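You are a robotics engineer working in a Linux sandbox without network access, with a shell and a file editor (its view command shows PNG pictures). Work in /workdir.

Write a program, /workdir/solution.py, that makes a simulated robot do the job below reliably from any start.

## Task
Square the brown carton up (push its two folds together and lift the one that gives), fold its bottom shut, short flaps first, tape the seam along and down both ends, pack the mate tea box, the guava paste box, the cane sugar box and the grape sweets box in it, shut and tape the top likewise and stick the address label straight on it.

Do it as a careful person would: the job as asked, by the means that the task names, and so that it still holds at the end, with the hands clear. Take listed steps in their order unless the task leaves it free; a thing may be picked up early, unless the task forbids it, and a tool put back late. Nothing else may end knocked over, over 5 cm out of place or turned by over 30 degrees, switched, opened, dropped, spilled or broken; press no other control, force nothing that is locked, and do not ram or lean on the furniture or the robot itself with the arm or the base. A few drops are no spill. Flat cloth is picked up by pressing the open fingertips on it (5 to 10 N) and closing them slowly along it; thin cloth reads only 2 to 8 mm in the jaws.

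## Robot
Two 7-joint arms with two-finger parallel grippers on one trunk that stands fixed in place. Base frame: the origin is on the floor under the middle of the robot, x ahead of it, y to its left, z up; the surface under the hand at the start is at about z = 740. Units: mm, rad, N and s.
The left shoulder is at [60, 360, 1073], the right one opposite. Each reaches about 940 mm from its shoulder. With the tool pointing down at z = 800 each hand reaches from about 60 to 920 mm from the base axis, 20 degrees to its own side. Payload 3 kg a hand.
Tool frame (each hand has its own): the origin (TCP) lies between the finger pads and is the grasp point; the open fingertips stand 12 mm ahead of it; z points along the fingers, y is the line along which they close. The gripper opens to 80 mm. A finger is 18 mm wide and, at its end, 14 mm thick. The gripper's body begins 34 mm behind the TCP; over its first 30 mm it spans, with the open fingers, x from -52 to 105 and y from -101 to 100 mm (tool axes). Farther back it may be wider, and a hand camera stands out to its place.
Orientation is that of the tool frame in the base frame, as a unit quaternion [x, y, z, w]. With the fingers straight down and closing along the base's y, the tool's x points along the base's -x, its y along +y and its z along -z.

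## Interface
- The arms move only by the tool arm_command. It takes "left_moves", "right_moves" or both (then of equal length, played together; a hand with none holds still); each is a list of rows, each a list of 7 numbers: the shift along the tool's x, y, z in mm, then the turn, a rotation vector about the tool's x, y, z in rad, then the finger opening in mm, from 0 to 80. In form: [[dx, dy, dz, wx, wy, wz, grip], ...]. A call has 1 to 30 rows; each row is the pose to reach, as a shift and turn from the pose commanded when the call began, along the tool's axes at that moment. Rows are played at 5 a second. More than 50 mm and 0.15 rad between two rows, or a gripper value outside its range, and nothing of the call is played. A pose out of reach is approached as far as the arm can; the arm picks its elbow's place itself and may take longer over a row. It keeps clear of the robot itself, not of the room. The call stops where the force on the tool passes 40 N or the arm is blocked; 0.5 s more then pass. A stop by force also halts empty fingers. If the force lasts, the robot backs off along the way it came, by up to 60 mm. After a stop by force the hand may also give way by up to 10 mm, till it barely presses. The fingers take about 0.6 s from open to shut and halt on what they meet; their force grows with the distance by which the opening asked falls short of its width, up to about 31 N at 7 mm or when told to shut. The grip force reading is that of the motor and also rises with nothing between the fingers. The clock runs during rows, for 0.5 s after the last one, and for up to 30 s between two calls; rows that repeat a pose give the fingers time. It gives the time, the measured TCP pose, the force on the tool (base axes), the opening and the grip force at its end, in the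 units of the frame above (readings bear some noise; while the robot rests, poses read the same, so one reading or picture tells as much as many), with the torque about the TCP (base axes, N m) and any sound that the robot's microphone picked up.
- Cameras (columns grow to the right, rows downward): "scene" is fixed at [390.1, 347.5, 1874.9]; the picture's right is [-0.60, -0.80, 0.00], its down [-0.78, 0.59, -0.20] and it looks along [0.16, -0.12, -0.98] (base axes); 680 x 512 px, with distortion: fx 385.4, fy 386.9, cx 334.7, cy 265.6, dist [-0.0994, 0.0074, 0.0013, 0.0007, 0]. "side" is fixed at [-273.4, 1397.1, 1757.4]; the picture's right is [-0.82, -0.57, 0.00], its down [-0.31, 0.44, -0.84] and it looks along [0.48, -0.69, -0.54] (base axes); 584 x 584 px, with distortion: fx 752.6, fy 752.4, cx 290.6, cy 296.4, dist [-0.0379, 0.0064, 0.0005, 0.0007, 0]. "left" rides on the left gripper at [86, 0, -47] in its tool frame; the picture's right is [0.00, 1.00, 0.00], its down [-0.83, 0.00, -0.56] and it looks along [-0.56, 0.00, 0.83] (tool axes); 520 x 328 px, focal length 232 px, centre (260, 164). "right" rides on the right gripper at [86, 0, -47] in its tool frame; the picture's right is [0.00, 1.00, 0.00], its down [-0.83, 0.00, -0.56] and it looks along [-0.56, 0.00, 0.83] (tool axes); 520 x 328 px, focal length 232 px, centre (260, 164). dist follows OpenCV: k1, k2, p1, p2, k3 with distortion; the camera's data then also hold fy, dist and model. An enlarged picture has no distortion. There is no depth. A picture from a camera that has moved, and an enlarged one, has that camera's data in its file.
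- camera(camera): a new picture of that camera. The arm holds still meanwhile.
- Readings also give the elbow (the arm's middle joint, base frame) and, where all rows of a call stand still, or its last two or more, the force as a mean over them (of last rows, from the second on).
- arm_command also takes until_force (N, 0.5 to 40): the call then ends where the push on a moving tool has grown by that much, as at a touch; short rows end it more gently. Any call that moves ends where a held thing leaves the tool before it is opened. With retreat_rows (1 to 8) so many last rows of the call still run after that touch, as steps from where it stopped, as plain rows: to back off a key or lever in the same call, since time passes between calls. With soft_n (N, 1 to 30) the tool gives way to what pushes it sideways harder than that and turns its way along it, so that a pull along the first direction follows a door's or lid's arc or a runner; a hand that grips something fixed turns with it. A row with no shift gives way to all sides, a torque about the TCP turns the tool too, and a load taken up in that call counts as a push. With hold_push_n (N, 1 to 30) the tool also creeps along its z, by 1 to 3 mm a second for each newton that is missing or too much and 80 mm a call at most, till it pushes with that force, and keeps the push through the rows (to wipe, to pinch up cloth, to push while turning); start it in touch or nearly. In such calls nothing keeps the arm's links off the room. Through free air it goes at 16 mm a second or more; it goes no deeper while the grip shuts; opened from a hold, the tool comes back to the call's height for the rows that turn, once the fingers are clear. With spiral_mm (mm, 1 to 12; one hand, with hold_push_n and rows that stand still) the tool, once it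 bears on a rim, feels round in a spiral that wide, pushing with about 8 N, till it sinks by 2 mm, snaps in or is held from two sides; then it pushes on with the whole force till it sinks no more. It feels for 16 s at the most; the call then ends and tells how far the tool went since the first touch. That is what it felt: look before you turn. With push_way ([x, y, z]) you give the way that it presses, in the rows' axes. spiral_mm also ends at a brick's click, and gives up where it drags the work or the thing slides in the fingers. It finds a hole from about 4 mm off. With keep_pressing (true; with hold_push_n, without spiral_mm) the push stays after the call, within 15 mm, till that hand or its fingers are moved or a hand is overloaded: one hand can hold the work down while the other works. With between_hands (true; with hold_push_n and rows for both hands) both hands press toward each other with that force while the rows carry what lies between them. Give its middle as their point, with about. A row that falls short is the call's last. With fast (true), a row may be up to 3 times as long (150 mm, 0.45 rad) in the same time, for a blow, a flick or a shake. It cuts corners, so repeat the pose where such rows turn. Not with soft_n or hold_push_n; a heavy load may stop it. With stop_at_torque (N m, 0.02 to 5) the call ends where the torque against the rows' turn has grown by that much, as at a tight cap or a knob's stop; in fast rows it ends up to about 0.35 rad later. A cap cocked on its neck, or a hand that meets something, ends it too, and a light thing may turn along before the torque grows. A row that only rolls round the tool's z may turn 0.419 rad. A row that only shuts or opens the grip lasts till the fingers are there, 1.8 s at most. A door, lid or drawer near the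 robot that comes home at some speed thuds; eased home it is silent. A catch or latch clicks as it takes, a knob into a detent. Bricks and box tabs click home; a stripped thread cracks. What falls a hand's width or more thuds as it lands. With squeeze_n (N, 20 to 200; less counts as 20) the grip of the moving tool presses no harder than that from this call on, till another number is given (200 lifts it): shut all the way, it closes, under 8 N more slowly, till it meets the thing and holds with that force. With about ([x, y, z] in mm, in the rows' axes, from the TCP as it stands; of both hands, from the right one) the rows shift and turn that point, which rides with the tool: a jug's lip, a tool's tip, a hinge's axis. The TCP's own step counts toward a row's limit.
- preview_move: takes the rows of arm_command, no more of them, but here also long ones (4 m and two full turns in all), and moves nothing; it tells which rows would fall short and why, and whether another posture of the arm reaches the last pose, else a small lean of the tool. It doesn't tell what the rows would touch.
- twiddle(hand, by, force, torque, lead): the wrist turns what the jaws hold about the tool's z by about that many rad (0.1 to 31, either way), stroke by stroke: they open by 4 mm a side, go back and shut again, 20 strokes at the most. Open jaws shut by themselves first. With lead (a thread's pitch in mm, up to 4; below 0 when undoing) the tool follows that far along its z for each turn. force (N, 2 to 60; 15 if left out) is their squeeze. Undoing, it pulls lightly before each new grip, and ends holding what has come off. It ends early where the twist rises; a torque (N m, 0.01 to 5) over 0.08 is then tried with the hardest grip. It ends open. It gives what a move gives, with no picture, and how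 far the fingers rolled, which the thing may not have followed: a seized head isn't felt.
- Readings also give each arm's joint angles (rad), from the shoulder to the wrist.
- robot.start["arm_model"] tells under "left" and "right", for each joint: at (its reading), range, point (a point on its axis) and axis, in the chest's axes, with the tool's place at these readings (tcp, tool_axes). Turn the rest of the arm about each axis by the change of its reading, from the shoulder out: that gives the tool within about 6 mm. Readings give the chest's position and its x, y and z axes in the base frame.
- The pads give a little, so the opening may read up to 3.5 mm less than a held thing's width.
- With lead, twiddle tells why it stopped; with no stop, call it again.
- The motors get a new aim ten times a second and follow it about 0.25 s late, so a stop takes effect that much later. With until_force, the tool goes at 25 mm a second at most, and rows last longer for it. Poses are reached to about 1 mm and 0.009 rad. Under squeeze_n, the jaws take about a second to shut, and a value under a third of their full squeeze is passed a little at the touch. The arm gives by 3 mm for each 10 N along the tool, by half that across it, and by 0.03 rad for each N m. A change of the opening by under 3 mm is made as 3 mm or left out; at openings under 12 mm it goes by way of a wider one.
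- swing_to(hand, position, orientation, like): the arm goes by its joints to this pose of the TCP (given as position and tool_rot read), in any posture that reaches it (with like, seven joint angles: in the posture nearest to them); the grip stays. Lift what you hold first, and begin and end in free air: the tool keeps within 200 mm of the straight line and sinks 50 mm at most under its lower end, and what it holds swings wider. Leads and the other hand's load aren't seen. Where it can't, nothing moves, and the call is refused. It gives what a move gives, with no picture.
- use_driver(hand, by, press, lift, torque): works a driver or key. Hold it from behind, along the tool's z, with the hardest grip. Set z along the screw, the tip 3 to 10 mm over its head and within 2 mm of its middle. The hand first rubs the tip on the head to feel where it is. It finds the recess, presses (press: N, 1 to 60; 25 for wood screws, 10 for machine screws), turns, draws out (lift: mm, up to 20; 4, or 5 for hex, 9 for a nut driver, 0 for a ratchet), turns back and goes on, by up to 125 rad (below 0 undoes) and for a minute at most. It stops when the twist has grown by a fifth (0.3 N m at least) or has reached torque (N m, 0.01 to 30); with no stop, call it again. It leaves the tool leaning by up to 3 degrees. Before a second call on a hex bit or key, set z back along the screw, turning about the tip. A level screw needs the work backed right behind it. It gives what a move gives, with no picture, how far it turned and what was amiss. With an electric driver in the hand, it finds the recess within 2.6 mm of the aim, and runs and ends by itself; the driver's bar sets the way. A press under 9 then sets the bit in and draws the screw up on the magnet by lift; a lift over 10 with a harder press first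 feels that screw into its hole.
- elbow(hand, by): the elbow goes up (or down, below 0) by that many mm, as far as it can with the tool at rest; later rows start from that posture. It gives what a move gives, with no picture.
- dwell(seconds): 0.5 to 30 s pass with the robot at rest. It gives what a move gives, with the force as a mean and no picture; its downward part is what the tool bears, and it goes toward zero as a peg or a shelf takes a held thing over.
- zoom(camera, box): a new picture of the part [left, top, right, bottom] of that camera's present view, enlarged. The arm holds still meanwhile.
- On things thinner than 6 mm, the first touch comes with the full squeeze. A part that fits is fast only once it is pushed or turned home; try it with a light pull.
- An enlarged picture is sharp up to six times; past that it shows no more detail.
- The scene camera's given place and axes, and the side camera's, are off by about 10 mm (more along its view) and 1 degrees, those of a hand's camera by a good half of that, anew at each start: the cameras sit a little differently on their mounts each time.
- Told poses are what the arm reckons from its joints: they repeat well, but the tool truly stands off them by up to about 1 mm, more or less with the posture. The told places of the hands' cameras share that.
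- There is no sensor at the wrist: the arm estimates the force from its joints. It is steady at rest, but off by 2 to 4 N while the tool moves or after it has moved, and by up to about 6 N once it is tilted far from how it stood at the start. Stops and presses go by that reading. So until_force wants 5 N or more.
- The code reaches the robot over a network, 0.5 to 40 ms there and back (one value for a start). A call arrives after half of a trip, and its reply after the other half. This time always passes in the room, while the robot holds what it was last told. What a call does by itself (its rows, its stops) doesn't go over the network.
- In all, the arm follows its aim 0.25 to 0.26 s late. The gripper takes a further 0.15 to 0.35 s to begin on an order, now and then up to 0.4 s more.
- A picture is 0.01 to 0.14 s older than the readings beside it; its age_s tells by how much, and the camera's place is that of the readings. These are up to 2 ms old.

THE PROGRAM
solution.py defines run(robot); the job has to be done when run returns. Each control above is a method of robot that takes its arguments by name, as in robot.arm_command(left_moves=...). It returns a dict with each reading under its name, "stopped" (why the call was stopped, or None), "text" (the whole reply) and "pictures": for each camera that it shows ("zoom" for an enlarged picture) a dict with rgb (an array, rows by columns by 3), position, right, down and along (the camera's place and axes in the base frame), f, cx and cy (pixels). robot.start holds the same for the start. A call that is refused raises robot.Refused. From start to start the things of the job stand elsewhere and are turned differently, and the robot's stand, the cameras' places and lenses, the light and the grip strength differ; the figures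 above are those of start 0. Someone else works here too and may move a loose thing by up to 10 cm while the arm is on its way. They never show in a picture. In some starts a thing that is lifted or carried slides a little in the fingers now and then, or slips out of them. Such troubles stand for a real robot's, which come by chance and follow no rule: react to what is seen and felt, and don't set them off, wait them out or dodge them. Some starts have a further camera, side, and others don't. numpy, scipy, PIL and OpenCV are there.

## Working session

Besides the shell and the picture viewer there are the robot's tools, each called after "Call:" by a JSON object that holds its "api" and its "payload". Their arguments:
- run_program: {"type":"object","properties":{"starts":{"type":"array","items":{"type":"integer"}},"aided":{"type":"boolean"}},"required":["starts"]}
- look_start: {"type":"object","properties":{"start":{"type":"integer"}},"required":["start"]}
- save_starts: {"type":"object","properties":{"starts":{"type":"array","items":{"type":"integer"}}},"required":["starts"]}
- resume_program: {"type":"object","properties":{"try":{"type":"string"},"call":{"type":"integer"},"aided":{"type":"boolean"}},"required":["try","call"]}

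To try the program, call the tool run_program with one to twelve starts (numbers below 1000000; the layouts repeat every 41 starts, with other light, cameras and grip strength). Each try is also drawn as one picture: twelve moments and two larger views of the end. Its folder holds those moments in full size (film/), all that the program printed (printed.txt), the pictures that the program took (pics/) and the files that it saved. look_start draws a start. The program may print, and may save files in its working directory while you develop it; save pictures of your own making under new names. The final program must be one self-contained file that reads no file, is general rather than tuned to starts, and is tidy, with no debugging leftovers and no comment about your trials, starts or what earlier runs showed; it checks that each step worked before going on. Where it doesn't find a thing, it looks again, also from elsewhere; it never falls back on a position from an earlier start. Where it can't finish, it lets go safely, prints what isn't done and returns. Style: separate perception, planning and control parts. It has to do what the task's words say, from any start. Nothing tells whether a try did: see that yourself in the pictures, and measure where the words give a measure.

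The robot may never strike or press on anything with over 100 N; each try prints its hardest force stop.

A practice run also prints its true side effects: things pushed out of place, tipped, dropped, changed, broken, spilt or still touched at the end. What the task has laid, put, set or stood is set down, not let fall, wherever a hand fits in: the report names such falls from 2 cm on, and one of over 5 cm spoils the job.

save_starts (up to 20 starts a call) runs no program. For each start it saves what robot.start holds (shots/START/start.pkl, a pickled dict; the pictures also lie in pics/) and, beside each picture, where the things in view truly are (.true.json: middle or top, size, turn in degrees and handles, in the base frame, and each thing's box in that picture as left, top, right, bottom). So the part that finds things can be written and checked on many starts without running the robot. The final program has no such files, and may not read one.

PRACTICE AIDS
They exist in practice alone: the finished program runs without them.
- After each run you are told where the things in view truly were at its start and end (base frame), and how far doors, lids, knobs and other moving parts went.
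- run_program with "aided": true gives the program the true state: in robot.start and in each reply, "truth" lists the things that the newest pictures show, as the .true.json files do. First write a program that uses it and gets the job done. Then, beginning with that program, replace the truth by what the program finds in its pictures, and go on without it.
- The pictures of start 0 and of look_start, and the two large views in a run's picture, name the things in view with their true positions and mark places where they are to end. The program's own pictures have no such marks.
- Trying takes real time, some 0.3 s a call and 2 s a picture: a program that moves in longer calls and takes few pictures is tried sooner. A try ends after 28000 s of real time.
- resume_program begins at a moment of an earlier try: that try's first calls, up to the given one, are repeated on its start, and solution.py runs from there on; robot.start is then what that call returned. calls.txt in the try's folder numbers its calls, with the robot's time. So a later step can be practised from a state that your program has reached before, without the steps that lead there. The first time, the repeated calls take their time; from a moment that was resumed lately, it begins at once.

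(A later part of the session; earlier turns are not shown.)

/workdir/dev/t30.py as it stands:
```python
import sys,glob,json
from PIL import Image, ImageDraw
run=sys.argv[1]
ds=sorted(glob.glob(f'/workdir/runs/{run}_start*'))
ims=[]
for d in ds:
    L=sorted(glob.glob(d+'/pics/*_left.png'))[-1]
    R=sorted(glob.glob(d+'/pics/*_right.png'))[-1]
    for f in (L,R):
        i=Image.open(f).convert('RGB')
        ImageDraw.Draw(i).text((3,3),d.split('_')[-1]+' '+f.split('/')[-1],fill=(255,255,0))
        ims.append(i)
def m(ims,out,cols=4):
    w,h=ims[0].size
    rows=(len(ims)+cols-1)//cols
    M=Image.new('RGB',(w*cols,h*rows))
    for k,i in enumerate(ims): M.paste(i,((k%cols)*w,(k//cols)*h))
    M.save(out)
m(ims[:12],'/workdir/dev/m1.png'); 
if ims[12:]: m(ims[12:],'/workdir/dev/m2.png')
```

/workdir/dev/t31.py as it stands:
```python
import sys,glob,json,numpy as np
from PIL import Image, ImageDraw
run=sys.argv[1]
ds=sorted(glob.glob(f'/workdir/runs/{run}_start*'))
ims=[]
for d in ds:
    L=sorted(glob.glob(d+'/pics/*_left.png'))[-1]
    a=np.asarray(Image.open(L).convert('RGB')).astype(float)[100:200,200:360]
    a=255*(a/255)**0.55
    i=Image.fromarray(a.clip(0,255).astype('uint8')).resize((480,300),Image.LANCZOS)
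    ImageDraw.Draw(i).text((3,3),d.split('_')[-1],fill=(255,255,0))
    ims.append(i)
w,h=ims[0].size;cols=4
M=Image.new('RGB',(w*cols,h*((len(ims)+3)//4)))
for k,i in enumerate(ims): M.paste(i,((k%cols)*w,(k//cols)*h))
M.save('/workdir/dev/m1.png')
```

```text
truly, parts that move: brown carton back bottom flap turns from 90 (shut) to 0 (open) degrees: 0 at the start, -2.4 to 90.3 on the way, 90 at the end; brown carton right bottom flap turns from 90 (shut) to 0 (open) degrees: -0 at the start, -0 to 151.3 on the way, 89.7 at the end; brown carton back wall turns from 90 (shut) to 0 (open) degrees: 178 at the start, 45 to 178 on the way, 92.2 at the end; brown carton right wall turns from 90 (shut) to 0 (open) degrees: 2 at the start, 2 to 135 on the way, 87.8 at the end; brown carton back top flap turns from 90 (shut) to 0 (open) degrees: 0 at the start, -92.7 to 90.4 on the way, 90.3 at the end; brown carton front bottom flap turns from 90 (shut) to 0 (open) degrees: 0 at the start, 0 to 90.4 on the way, 90 at the end; brown carton left top flap turns from 90 (shut) to 0 (open) degrees: 0 at the start, 0 to 151.8 on the way, 91.8 at the end; brown carton left wall turns from 90 (shut) to 0 (open) degrees: 2 at the start, 2 to 135 on the way, 87.8 at the end
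packing the cane sugar box: the cane sugar box seems to have been moved
Done.

start 1037: the program ran to its end; ended at 1076 s after 704 calls; force stops 0; side effects: none; picture: runs/107_start1037/film.png
truly, at the start (base frame, mm): brown carton middle [606.0, 114.0, 742.0], turned -90.0 degrees; mate tea box middle [629.0, 448.0, 759.0], turned 88.0 degrees; brown carton inside top [552.0, 114.0, 818.0], turned -90.0 degrees; guava paste box middle [499.0, 338.0, 757.0], turned 66.0 degrees; cane sugar box middle [654.0, 320.0, 755.0], turned -97.0 degrees; grape sweets box middle [770.0, 392.0, 756.0], turned 54.0 degrees; address label middle [523.0, -398.0, 815.0], turned -109.0 degrees; brown carton back bottom flap middle [508.0, -36.0, 751.0], turned to 0.0 degrees (shut 90.0, open 0.0); brown carton right bottom flap middle [512.0, -71.0, 744.0], turned to -0.0 degrees (shut 90.0, open 0.0); brown carton back wall middle [607.0, -36.0, 751.0], turned to 178.0 degrees (shut 90.0, open 0.0); brown carton right wall middle [607.0, -71.0, 744.0], turned to 2.0 degrees (shut 90.0, open 0.0); red tape gun middle [667.0, -220.0, 769.0], turned -8.0 degrees; brown carton back top flap middle [706.0, -36.0, 751.0], turned to 0.0 degrees (shut 90.0, open 0.0); brown carton front bottom flap middle [507.0, 114.0, 742.0], turned to 0.0 degrees (shut 90.0, open 0.0); table football ball middle [479.0, 519.0, 763.0], turned 179.0 degrees; small wooden dish middle [483.0, 524.0, 754.0], turned -95.0 degrees
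truly, at the end (base frame, mm): brown carton middle [651.0, 1.0, 802.0], turned -91.0 degrees; mate tea box middle [561.0, -70.0, 766.0], turned -1.0 degrees; brown carton inside top [574.0, 2.0, 748.0], turned -91.0 degrees; guava paste box middle [561.0, 11.0, 762.0], turned -1.0 degrees; cane sugar box middle [562.0, -1.0, 794.0], turned 179.0 degrees; address label middle [543.0, 7.0, 865.0], turned -2.0 degrees; table football ball middle [479.0, 519.0, 763.0], turned 179.0 degrees; small wooden dish middle [483.0, 524.0, 754.0], turned -95.0 degrees; label feeder middle [547.0, -407.0, 777.0], turned -109.0 degrees
truly, parts that move: brown carton back bottom flap turns from 90 (shut) to 0 (open) degrees: 0 at the start, -2.4 to 90.4 on the way, 90 at the end; brown carton right bottom flap turns from 90 (shut) to 0 (open) degrees: -0 at the start, -0 to 151.7 on the way, 89.7 at the end; brown carton back wall turns from 90 (shut) to 0 (open) degrees: 178 at the start, 45 to 178 on the way, 90.8 at the end; brown carton right wall turns from 90 (shut) to 0 (open) degrees: 2 at the start, 2 to 135 on the way, 89.2 at the end; brown carton back top flap turns from 90 (shut) to 0 (open) degrees: 0 at the start, -92.6 to 90.4 on the way, 90.4 at the end; brown carton front bottom flap turns from 90 (shut) to 0 (open) degrees: 0 at the start, 0 to 90.5 on the way, 90 at the end; brown carton left bottom flap turns from 90 (shut) to 0 (open) degrees: 0 at the start, 0 to 149.2 on the way, 89.7 at the end; brown carton left wall turns from 90 (shut) to 0 (open) degrees: 2 at the start, 2 to 135 on the way, 89.2 at the end
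taping the bottom: stopped in row 10 (right hand): the held thing left the tool; the commanded pose is now the measured one
packing the mate tea box: the mate tea box seems to have been moved
packing the cane sugar box: stopped in row 6 (left hand): the held thing left the tool; the commanded pose is now the measured one
packing the cane sugar box: stopped in row 4 (left hand): the held thing left the tool; the commanded pose is now the measured one
packing the cane sugar box: stopped in row 10 (left hand): the held thing left the tool; the commanded pose is now the measured one
packing the cane sugar box: the cane sugar box seems to have been moved
Done.

start 1038: the program ran to its end; ended at 836 s after 518 calls; force stops 1, the hardest at 40 N; side effects: none; picture: runs/107_start1038/film.png
truly, at the start (base frame, mm): brown carton middle [534.0, 14.0, 742.0], turned -69.0 degrees; mate tea box middle [472.0, 246.0, 759.0], turned 4.0 degrees; brown carton inside top [483.0, -6.0, 818.0], turned -69.0 degrees; guava paste box middle [484.0, 345.0, 757.0], turned 171.0 degrees; cane sugar box middle [695.0, 238.0, 755.0], turned 118.0 degrees; grape sweets box middle [594.0, 227.0, 756.0], turned -66.0 degrees; address label middle [658.0, -493.0, 815.0], turned -118.0 degrees; brown carton back bottom flap middle [495.0, -161.0, 751.0], turned to 0.0 degrees (shut 90.0, open 0.0); brown carton right bottom flap middle [511.0, -193.0, 744.0], turned to -0.0 degrees (shut 90.0, open 0.0); brown carton back wall middle [588.0, -126.0, 751.0], turned to 178.0 degrees (shut 90.0, open 0.0); brown carton right wall middle [600.0, -159.0, 744.0], turned to 2.0 degrees (shut 90.0, open 0.0); table football ball middle [491.0, 480.0, 763.0], turned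 -155.0 degrees; small wooden dish middle [492.0, 486.0, 754.0], turned -69.0 degrees; brown carton front bottom flap middle [442.0, -21.0, 742.0], turned to 0.0 degrees (shut 90.0, open 0.0); brown carton back top flap middle [680.0, -91.0, 751.0], turned to 0.0 degrees (shut 90.0, open 0.0); brown carton left bottom flap middle [433.0, 13.0, 748.0], turned to 0.0 degrees (shut 90.0, open 0.0)
truly, at the end (base frame, mm): brown carton middle [652.0, -11.0, 802.0], turned -93.0 degrees; mate tea box middle [557.0, -85.0, 766.0], turned 172.0 degrees; brown carton inside top [575.0, -7.0, 748.0], turned -93.0 degrees; guava paste box middle [565.0, 1.0, 762.0], turned 177.0 degrees; cane sugar box middle [561.0, -10.0, 794.0], turned -2.0 degrees; grape sweets box middle [561.0, -10.0, 825.0], turned 177.0 degrees; address label middle [543.0, -1.0, 865.0], turned -3.0 degrees; table football ball middle [491.0, 480.0, 763.0], turned -155.0 degrees; small wooden dish middle [492.0, 486.0, 754.0], turned -69.0 degrees; label feeder middle [681.0, -505.0, 777.0], turned -118.0 degrees
truly, parts that move: brown carton back bottom flap turns from 90 (shut) to 0 (open) degrees: 0 at the start, -2.4 to 90.4 on the way, 90 at the end; brown carton right bottom flap turns from 90 (shut) to 0 (open) degrees: -0 at the start, -0 to 153.3 on the way, 89.7 at the end; brown carton back wall turns from 90 (shut) to 0 (open) degrees: 178 at the start, 45 to 178 on the way, 90.9 at the end; brown carton right wall turns from 90 (shut) to 0 (open) degrees: 2 at the start, 2 to 135 on the way, 89.1 at the end; brown carton front bottom flap turns from 90 (shut) to 0 (open) degrees: 0 at the start, -0.8 to 90.4 on the way, 90 at the end; brown carton back top flap turns from 90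 (shut) to 0 (open) degrees: 0 at the start, -92.1 to 90.4 on the way, 90.4 at the end; brown carton left bottom flap turns from 90 (shut) to 0 (open) degrees: 0 at the start, 0 to 147.5 on the way, 89.7 at the end; brown carton right top flap turns from 90 (shut) to 0 (open) degrees: -0 at the start, -0.6 to 151.9 on the way, 91.8 at the end
Done.

start 1039: the program ran to its end; ended at 866 s after 543 calls; force stops 0; side effects: none; picture: runs/107_start1039/film.png
truly, at the start (base frame, mm): brown carton middle [675.0, 155.0, 742.0], turned -90.0 degrees; mate tea box middle [597.0, 326.0, 759.0], turned -20.0 degrees; brown carton inside top [620.0, 155.0, 818.0], turned -90.0 degrees; guava paste box middle [595.0, 450.0, 757.0], turned -4.0 degrees; cane sugar box middle [730.0, 350.0, 755.0], turned -2.0 degrees; grape sweets box middle [772.0, 460.0, 756.0], turned 99.0 degrees; address label middle [665.0, -370.0, 815.0], turned -90.0 degrees; brown carton back bottom flap middle [576.0, 5.0, 751.0], turned to 0.0 degrees (shut 90.0, open 0.0); brown carton back wall middle [675.0, 5.0, 751.0], turned to 178.0 degrees (shut 90.0, open 0.0); brown carton front bottom flap middle [576.0, 155.0, 742.0], turned to 0.0 degrees (shut 90.0, open 0.0); brown carton left bottom flap middle [580.0, 190.0, 748.0], turned to 0.0 degrees (shut 90.0, open 0.0); brown carton back top flap middle [774.0, 5.0, 751.0], turned to 0.0 degrees (shut 90.0, open 0.0); brown carton left wall middle [675.0, 190.0, 748.0], turned to 2.0 degrees (shut 90.0, open 0.0); red tape gun middle [714.0, -218.0, 769.0], turned 5.0 degrees; table football ball middle [657.0, 554.0, 763.0], turned -176.0 degrees; brown carton front top flap middle [774.0, 155.0, 742.0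], turned to 0.0 degrees (shut 90.0, open 0.0)
truly, at the end (base frame, mm): brown carton middle [667.0, 24.0, 802.0], turned -90.0 degrees; mate tea box middle [575.0, -56.0, 766.0], turned -5.0 degrees; brown carton inside top [590.0, 24.0, 748.0], turned -90.0 degrees; guava paste box middle [577.0, 30.0, 762.0], turned -1.0 degrees; cane sugar box middle [577.0, 19.0, 794.0], turned 0.0 degrees; grape sweets box middle [579.0, 19.0, 825.0], turned 0.0 degrees; address label middle [560.0, 27.0, 865.0], turned 0.0 degrees; table football ball middle [657.0, 554.0, 763.0], turned -176.0 degrees; small wooden dish middle [660.0, 560.0, 754.0], turned -90.0 degrees
truly, parts that move: brown carton back bottom flap turns from 90 (shut) to 0 (open) degrees: 0 at the start, -2.4 to 90.4 on the way, 90 at the end; brown carton back wall turns from 90 (shut) to 0 (open) degrees: 178 at the start, 45 to 178 on the way, 91.8 at the end; brown carton front bottom flap turns from 90 (shut) to 0 (open) degrees: 0 at the start, 0 to 90.4 on the way, 90 at the end; brown carton left bottom flap turns from 90 (shut) to 0 (open) degrees: 0 at the start, 0 to 154.6 on the way, 89.7 at the end; brown carton back top flap turns from 90 (shut) to 0 (open) degrees: 0 at the start, -92.3 to 90.4 on the way, 90.4 at the end; brown carton left wall turns from 90 (shut) to 0 (open) degrees: 2 at the start, 2 to 135 on the way, 88.2 at the end; brown carton front top flap turns from 90 (shut) to 0 (open) degrees: 0 at the start, -94.3 to 90.5 on the way, 90.4 at the end; brown carton left top flap turns from 90 (shut) to 0 (open) degrees: 0 at the start, 0 to 154 on the way, 93.2 at the end
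packing the guava paste box: the guava paste box seems to have been moved
Done.

start 1040: the program ran to its end; ended at 897 s after 574 calls; force stops 0; side effects: none; picture: runs/107_start1040/film.png
truly, at the start (base frame, mm): brown carton middle [575.0, 55.0, 742.0], turned -90.0 degrees; mate tea box middle [453.0, 259.0, 759.0], turned -174.0 degrees; brown carton inside top [520.0, 55.0, 818.0], turned -90.0 degrees; guava paste box middle [458.0, 420.0, 757.0], turned -1.0 degrees; cane sugar box middle [689.0, 222.0, 755.0], turned -25.0 degrees; grape sweets box middle [649.0, 392.0, 756.0], turned 112.0 degrees; address label middle [565.0, -470.0, 815.0], turned -90.0 degrees; red tape gun middle [613.0, -318.0, 769.0], turned 5.0 degrees; brown carton back top flap middle [674.0, -95.0, 751.0], turned to 0.0 degrees (shut 90.0, open 0.0); brown carton back wall middle [575.0, -95.0, 751.0], turned to 178.0 degrees (shut 90.0, open 0.0); brown carton back bottom flap middle [476.0, -95.0, 751.0], turned to 0.0 degrees (shut 90.0, open 0.0); table football ball middle [557.0, 454.0, 763.0], turned -176.0 degrees; small wooden dish middle [560.0, 460.0, 754.0], turned -90.0 degrees; label feeder middle [591.0, -470.0, 777.0], turned -90.0 degrees; brown carton front top flap middle [674.0, 55.0, 742.0], turned to 0.0 degrees (shut 90.0, open 0.0); brown carton left bottom flap middle [480.0, 90.0, 748.0], turned to 0.0 degrees (shut 90.0, open 0.0)
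truly, at the end (base frame, mm): brown carton middle [649.0, -27.0, 802.0], turned -94.0 degrees; mate tea box middle [555.0, -99.0, 766.0], turned 172.0 degrees; guava paste box middle [559.0, -13.0, 762.0], turned -3.0 degrees; cane sugar box middle [555.0, -24.0, 794.0], turned -3.0 degrees; grape sweets box middle [559.0, -21.0, 825.0], turned -8.0 degrees; address label middle [541.0, -13.0, 865.0], turned -4.0 degrees; label feeder middle [591.0, -470.0, 777.0], turned -90.0 degrees; table football ball middle [557.0, 454.0, 763.0], turned -176.0 degrees; small wooden dish middle [560.0, 460.0, 754.0], turned -90.0 degrees
truly, parts that move: brown carton back top flap turns from 90 (shut) to 0 (open) degrees: 0 at the start, -92.8 to 90.4 on the way, 90.4 at the end; brown carton back wall turns from 90 (shut) to 0 (open) degrees: 178 at the start, 45 to 178 on the way, 90.8 at the end; brown carton back bottom flap turns from 90 (shut) to 0 (open) degrees: 0 at the start, -2.4 to 90.4 on the way, 90 at the end; brown carton front top flap turns from 90 (shut) to 0 (open) degrees: 0 at the start, -90.9 to 90.4 on the way, 90.4 at the end; brown carton left bottom flap turns from 90 (shut) to 0 (open) degrees: 0 at the start, 0 to 151.4 on the way, 89.7 at the end; brown carton left wall turns from 90 (shut) to 0 (open) degrees: 2 at the start, 2 to 135 on the way, 89.2 at the end; brown carton right wall turns from 90 (shut) to 0 (open) degrees: 2 at the start, 2 to 135 on the way, 89.2 at the end; brown carton right bottom flap turns from 90 (shut) to 0 (open) degrees: -0 at the start, -0 to 150.6 on the way, 89.7 at the end
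taping the bottom: stopped in row 8 (right hand): the held thing left the tool; the commanded pose is now the measured one
packing the grape sweets box: stopped in row 14 (left hand): the held thing left the tool; the commanded pose is now the measured one
Done.

start 1041: the program ran to its end; ended at 874 s after 545 calls; force stops 0; side effects: none; picture: runs/107_start1041/film.png
truly, at the start (base frame, mm): brown carton middle [648.0, 44.0, 742.0], turned -86.0 degrees; mate tea box middle [509.0, 296.0, 759.0], turned 91.0 degrees; brown carton inside top [593.0, 40.0, 818.0], turned -86.0 degrees; guava paste box middle [609.0, 353.0, 757.0], turned -148.0 degrees; cane sugar box middle [662.0, 242.0, 755.0], turned -34.0 degrees; grape sweets box middle [801.0, 319.0, 756.0], turned 175.0 degrees; address label middle [563.0, -521.0, 815.0], turned -64.0 degrees; brown carton back bottom flap middle [560.0, -113.0, 751.0], turned to 0.0 degrees (shut 90.0, open 0.0); brown carton back wall middle [659.0, -106.0, 751.0], turned to 178.0 degrees (shut 90.0, open 0.0); brown carton right bottom flap middle [566.0, -147.0, 744.0], turned to -0.0 degrees (shut 90.0, open 0.0); brown carton right wall middle [661.0, -141.0, 744.0], turned to 2.0 degrees (shut 90.0, open 0.0); brown carton back top flap middle [757.0, -99.0, 751.0], turned to 0.0 degrees (shut 90.0, open 0.0); table football ball middle [568.0, 467.0, 763.0], turned -142.0 degrees; red tape gun middle [702.0, -305.0, 769.0], turned 18.0 degrees; small wooden dish middle [567.0, 473.0, 754.0], turned -56.0 degrees; brown carton front bottom flap middle [549.0, 37.0, 742.0], turned to 0.0 degrees (shut 90.0, open 0.0)
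truly, at the end (base frame, mm): brown carton middle [650.0, 5.0, 802.0], turned -92.0 degrees; mate tea box middle [556.0, -71.0, 766.0], turned -6.0 degrees; brown carton inside top [573.0, 8.0, 748.0], turned -92.0 degrees; guava paste box middle [561.0, 14.0, 762.0], turned -1.0 degrees; cane sugar box middle [560.0, 3.0, 794.0], turned 178.0 degrees; grape sweets box middle [560.0, 2.0, 825.0], turned -2.0 degrees; address label middle [540.0, 11.0, 865.0], turned -2.0 degrees; label feeder middle [586.0, -510.0, 777.0], turned -64.0 degrees; table football ball middle [568.0, 467.0, 763.0], turned -142.0 degrees; small wooden dish middle [567.0, 473.0, 754.0], turned -56.0 degrees
truly, parts that move: brown carton back bottom flap turns from 90 (shut) to 0 (open) degrees: 0 at the start, -2.4 to 90.3 on the way, 90 at the end; brown carton back wall turns from 90 (shut) to 0 (open) degrees: 178 at the start, 45 to 178 on the way, 91.7 at the end; brown carton right bottom flap turns from 90 (shut) to 0 (open) degrees: -0 at the start, -0 to 150.6 on the way, 89.7 at the end; brown carton right wall turns from 90 (shut) to 0 (open) degrees: 2 at the start, 2 to 135 on the way, 88.3 at the end; brown carton back top flap turns from 90 (shut) to 0 (open) degrees: 0 at the start, -92.6 to 90.4 on the way, 90.4 at the end; brown carton front bottom flap turns from 90 (shut) to 0 (open) degrees: 0 at the start, 0 to 90.4 on the way, 90 at the end; brown carton left wall turns from 90 (shut) to 0 (open) degrees: 2 at the start, 2 to 135 on the way, 88.3 at the end; brown carton left bottom flap turns from 90 (shut) to 0 (open) degrees: 0 at the start, 0 to 150.8 on the way, 89.7 at the end
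Done.

start 1042: the program ran to its end; ended at 965 s after 628 calls; force stops 0; side effects: none; picture: runs/107_start1042/film.png
truly, at the start (base frame, mm): brown carton middle [583.0, 137.0, 742.0], turned -69.0 degrees; mate tea box middle [472.0, 337.0, 759.0], turned -120.0 degrees; brown carton inside top [532.0, 117.0, 818.0], turned -69.0 degrees; guava paste box middle [569.0, 475.0, 757.0], turned -3.0 degrees; cane sugar box middle [706.0, 371.0, 755.0], turned -81.0 degrees; grape sweets box middle [587.0, 372.0, 756.0], turned -127.0 degrees; address label middle [547.0, -380.0, 815.0], turned -103.0 degrees; brown carton back wall middle [638.0, -3.0, 751.0], turned to 178.0 degrees (shut 90.0, open 0.0); brown carton back top flap middle [730.0, 33.0, 751.0], turned to 0.0 degrees (shut 90.0, open 0.0); brown carton back bottom flap middle [546.0, -39.0, 751.0], turned to 0.0 degrees (shut 90.0, open 0.0); table football ball middle [498.0, 578.0, 763.0], turned -174.0 degrees; red tape gun middle [699.0, -218.0, 769.0], turned -3.0 degrees; small wooden dish middle [501.0, 583.0, 754.0], turned -88.0 degrees; brown carton left wall middle [571.0, 170.0, 748.0], turned to 2.0 degrees (shut 90.0, open 0.0); brown carton front top flap middle [675.0, 173.0, 742.0], turned to 0.0 degrees (shut 90.0, open 0.0); brown carton front bottom flap middle [491.0, 101.0, 742.0], turned to 0.0 degrees (shut 90.0, open 0.0)
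truly, at the end (base frame, mm): brown carton middle [652.0, 9.0, 802.0], turned -91.0 degrees; mate tea box middle [563.0, -67.0, 766.0], turned 177.0 degrees; brown carton inside top [576.0, 11.0, 748.0], turned -91.0 degrees; guava paste box middle [563.0, 20.0, 762.0], turned 0.0 degrees; cane sugar box middle [564.0, 8.0, 794.0], turned 179.0 degrees; grape sweets box middle [563.0, 8.0, 825.0], turned -1.0 degrees; address label middle [545.0, 17.0, 865.0], turned -2.0 degrees; table football ball middle [498.0, 578.0, 763.0], turned -174.0 degrees; small wooden dish middle [501.0, 583.0, 754.0], turned -88.0 degrees; label feeder middle [572.0, -386.0, 777.0], turned -103.0 degrees
truly, parts that move: brown carton back wall turns from 90 (shut) to 0 (open) degrees: 178 at the start, 45 to 178 on the way, 90.9 at the end; brown carton back top flap turns from 90 (shut) to 0 (open) degrees: 0 at the start, -93 to 90.4 on the way, 90.4 at the end; brown carton back bottom flap turns from 90 (shut) to 0 (open) degrees: 0 at the start, -2.3 to 90.5 on the way, 90 at the end; brown carton left wall turns from 90 (shut) to 0 (open) degrees: 2 at the start, 2 to 135 on the way, 89.1 at the end; brown carton front top flap turns from 90 (shut) to 0 (open) degrees: 0 at the start, -91.7 to 90.4 on the way, 90.4 at the end; brown carton front bottom flap turns from 90 (shut) to 0 (open) degrees: 0 at the start, 0 to 90.5 on the way, 90 at the end; brown carton left top flap turns from 90 (shut) to 0 (open) degrees: 0 at the start, 0 to 154.8 on the way, 93.6 at the end; brown carton left bottom flap turns from 90 (shut) to 0 (open) degrees: 0 at the start, 0 to 152.9 on the way, 89.7 at the end
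taping the bottom: the gun seems to have been moved
packing the cane sugar box: the cane sugar box seems to have been moved
packing the cane sugar box: stopped in row 4 (left hand): the held thing left the tool; the commanded pose is now the measured one
taping the top: stopped in row 13 (right hand): the held thing left the tool; the commanded pose is now the measured one
Done.

start 1043: the program ran to its end; ended at 946 s after 595 calls; force stops 0; side effects: none; picture: runs/107_start1043/film.png
truly, at the start (base frame, mm): brown carton middle [575.0, 5.0, 742.0], turned -90.0 degrees; mate tea box middle [464.0, 188.0, 759.0], turned -33.0 degrees; brown carton inside top [520.0, 5.0, 818.0], turned -90.0 degrees; guava paste box middle [495.0, 300.0, 757.0], turned -4.0 degrees; cane sugar box middle [615.0, 183.0, 755.0], turned 164.0 degrees; grape sweets box middle [725.0, 310.0, 756.0], turned 93.0 degrees; address label middle [565.0, -520.0, 815.0], turned -90.0 degrees; brown carton back wall middle [575.0, -145.0, 751.0], turned to 178.0 degrees (shut 90.0, open 0.0); brown carton back bottom flap middle [476.0, -145.0, 751.0], turned to 0.0 degrees (shut 90.0, open 0.0); red tape gun middle [613.0, -368.0, 769.0], turned 5.0 degrees; brown carton back top flap middle [674.0, -145.0, 751.0], turned to 0.0 degrees (shut 90.0, open 0.0); brown carton left bottom flap middle [480.0, 40.0, 748.0], turned to 0.0 degrees (shut 90.0, open 0.0); brown carton left wall middle [575.0, 40.0, 748.0], turned to 2.0 degrees (shut 90.0, open 0.0); table football ball middle [557.0, 404.0, 763.0], turned -176.0 degrees; brown carton front bottom flap middle [476.0, 5.0, 742.0], turned to 0.0 degrees (shut 90.0, open 0.0); small wooden dish middle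 [560.0, 410.0, 754.0], turned -90.0 degrees
truly, at the end (base frame, mm): brown carton middle [637.0, -78.0, 802.0], turned -100.0 degrees; mate tea box middle [528.0, -138.0, 766.0], turned -15.0 degrees; brown carton inside top [561.0, -64.0, 748.0], turned -100.0 degrees; guava paste box middle [552.0, -55.0, 762.0], turned -10.0 degrees; cane sugar box middle [551.0, -67.0, 793.0], turned -10.0 degrees; grape sweets box middle [549.0, -66.0, 825.0], turned -11.0 degrees; address label middle [528.0, -56.0, 865.0], turned -11.0 degrees; label feeder middle [591.0, -520.0, 777.0], turned -90.0 degrees; table football ball middle [557.0, 404.0, 763.0], turned -176.0 degrees; small wooden dish middle [560.0, 410.0, 754.0], turned -90.0 degrees
truly, parts that move: brown carton back wall turns from 90 (shut) to 0 (open) degrees: 178 at the start, 45 to 178 on the way, 90.4 at the end; brown carton back bottom flap turns from 90 (shut) to 0 (open) degrees: 0 at the start, -2.2 to 90.4 on the way, 90 at the end; brown carton back top flap turns from 90 (shut) to 0 (open) degrees: 0 at the start, -93.1 to 90.5 on the way, 90.4 at the end; brown carton left bottom flap turns from 90 (shut) to 0 (open) degrees: 0 at the start, 0 to 152 on the way, 89.7 at the end; brown carton left wall turns from 90 (shut) to 0 (open) degrees: 2 at the start, 2 to 135 on the way, 89.6 at the end; brown carton front bottom flap turns from 90 (shut) to 0 (open) degrees: 0 at the start, 0 to 90.4 on the way, 90 at the end; brown carton right top flap turns from 90 (shut) to 0 (open) degrees: -0 at the start, -0 to 152 on the way, 92 at the end; brown carton right bottom flap turns from 90 (shut) to 0 (open) degrees: -0 at the start, -0 to 151 on the way, 89.8 at the end
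taping the bottom: the gun seems to have been moved
packing the grape sweets box: the grape sweets box seems to have been moved
taping the top: the gun seems to have been moved
Done.

start 1044: the program ran to its end; ended at 841 s after 532 calls; force stops 2, the hardest at 40 N; side effects: none; picture: runs/107_start1044/film.png
truly, at the start (base frame, mm): brown carton middle [661.0, 43.0, 742.0], turned -72.0 degrees; mate tea box middle [535.0, 243.0, 759.0], turned -3.0 degrees; brown carton inside top [610.0, 26.0, 818.0], turned -72.0 degrees; guava paste box middle [512.0, 332.0, 757.0], turned -10.0 degrees; cane sugar box middle [747.0, 223.0, 755.0], turned 165.0 degrees; grape sweets box middle [706.0, 342.0, 756.0], turned 4.0 degrees; address label middle [504.0, -484.0, 815.0], turned -90.0 degrees; brown carton back bottom flap middle [615.0, -130.0, 751.0], turned to 0.0 degrees (shut 90.0, open 0.0); brown carton right bottom flap middle [630.0, -162.0, 744.0], turned to -0.0 degrees (shut 90.0, open 0.0); brown carton front bottom flap middle [568.0, 12.0, 742.0], turned to 0.0 degrees (shut 90.0, open 0.0); brown carton left bottom flap middle [560.0, 47.0, 748.0], turned to 0.0 degrees (shut 90.0, open 0.0); table football ball middle [642.0, 430.0, 763.0], turned 161.0 degrees; brown carton back wall middle [709.0, -99.0, 751.0], turned to 178.0 degrees (shut 90.0, open 0.0); small wooden dish middle [647.0, 434.0, 754.0], turned -113.0 degrees; brown carton left wall middle [650.0, 77.0, 748.0], turned to 2.0 degrees (shut 90.0, open 0.0); red tape gun middle [726.0, -286.0, 769.0], turned 14.0 degrees
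truly, at the end (base frame, mm): brown carton middle [653.0, -26.0, 802.0], turned -94.0 degrees; mate tea box middle [553.0, -98.0, 766.0], turned -8.0 degrees; brown carton inside top [576.0, -20.0, 748.0], turned -94.0 degrees; guava paste box middle [566.0, -13.0, 762.0], turned -4.0 degrees; cane sugar box middle [561.0, -23.0, 794.0], turned 176.0 degrees; grape sweets box middle [563.0, -24.0, 825.0], turned -4.0 degrees; address label middle [546.0, -13.0, 865.0], turned -5.0 degrees; label feeder middle [530.0, -484.0, 777.0], turned -90.0 degrees; table football ball middle [642.0, 430.0, 763.0], turned 161.0 degrees
truly, parts that move: brown carton back bottom flap turns from 90 (shut) to 0 (open) degrees: 0 at the start, -2.4 to 90.4 on the way, 90 at the end; brown carton right bottom flap turns from 90 (shut) to 0 (open) degrees: -0 at the start, -0 to 149.7 on the way, 89.7 at the end; brown carton front bottom flap turns from 90 (shut) to 0 (open) degrees: 0 at the start, 0 to 90.6 on the way, 90 at the end; brown carton left bottom flap turns from 90 (shut) to 0 (open) degrees: 0 at the start, 0 to 152.3 on the way, 89.7 at the end; brown carton back wall turns from 90 (shut) to 0 (open) degrees: 178 at the start, 45 to 178 on the way, 90.9 at the end; brown carton left wall turns from 90 (shut) to 0 (open) degrees: 2 at the start, 2 to 135 on the way, 89.1 at the end; brown carton left top flap turns from 90 (shut) to 0 (open) degrees: 0 at the start, 0 to 154.3 on the way, 93.7 at the end; brown carton front top flap turns from 90 (shut) to 0 (open) degrees: 0 at the start, -91.2 to 90.4 on the way, 90.4 at the end
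Done.
```

```bash
cd /workdir && python3 dev/t31.py 107 && cp dev/m1.png dev/m3.png && python3 dev/t32.py 107 && cp dev/m1.png dev/m4.png && cp dev/m2.png dev/m5.png && python3 dev/t30.py 107 && cmp solution.py dev/final_107.py && echo same
```

```text
same
```

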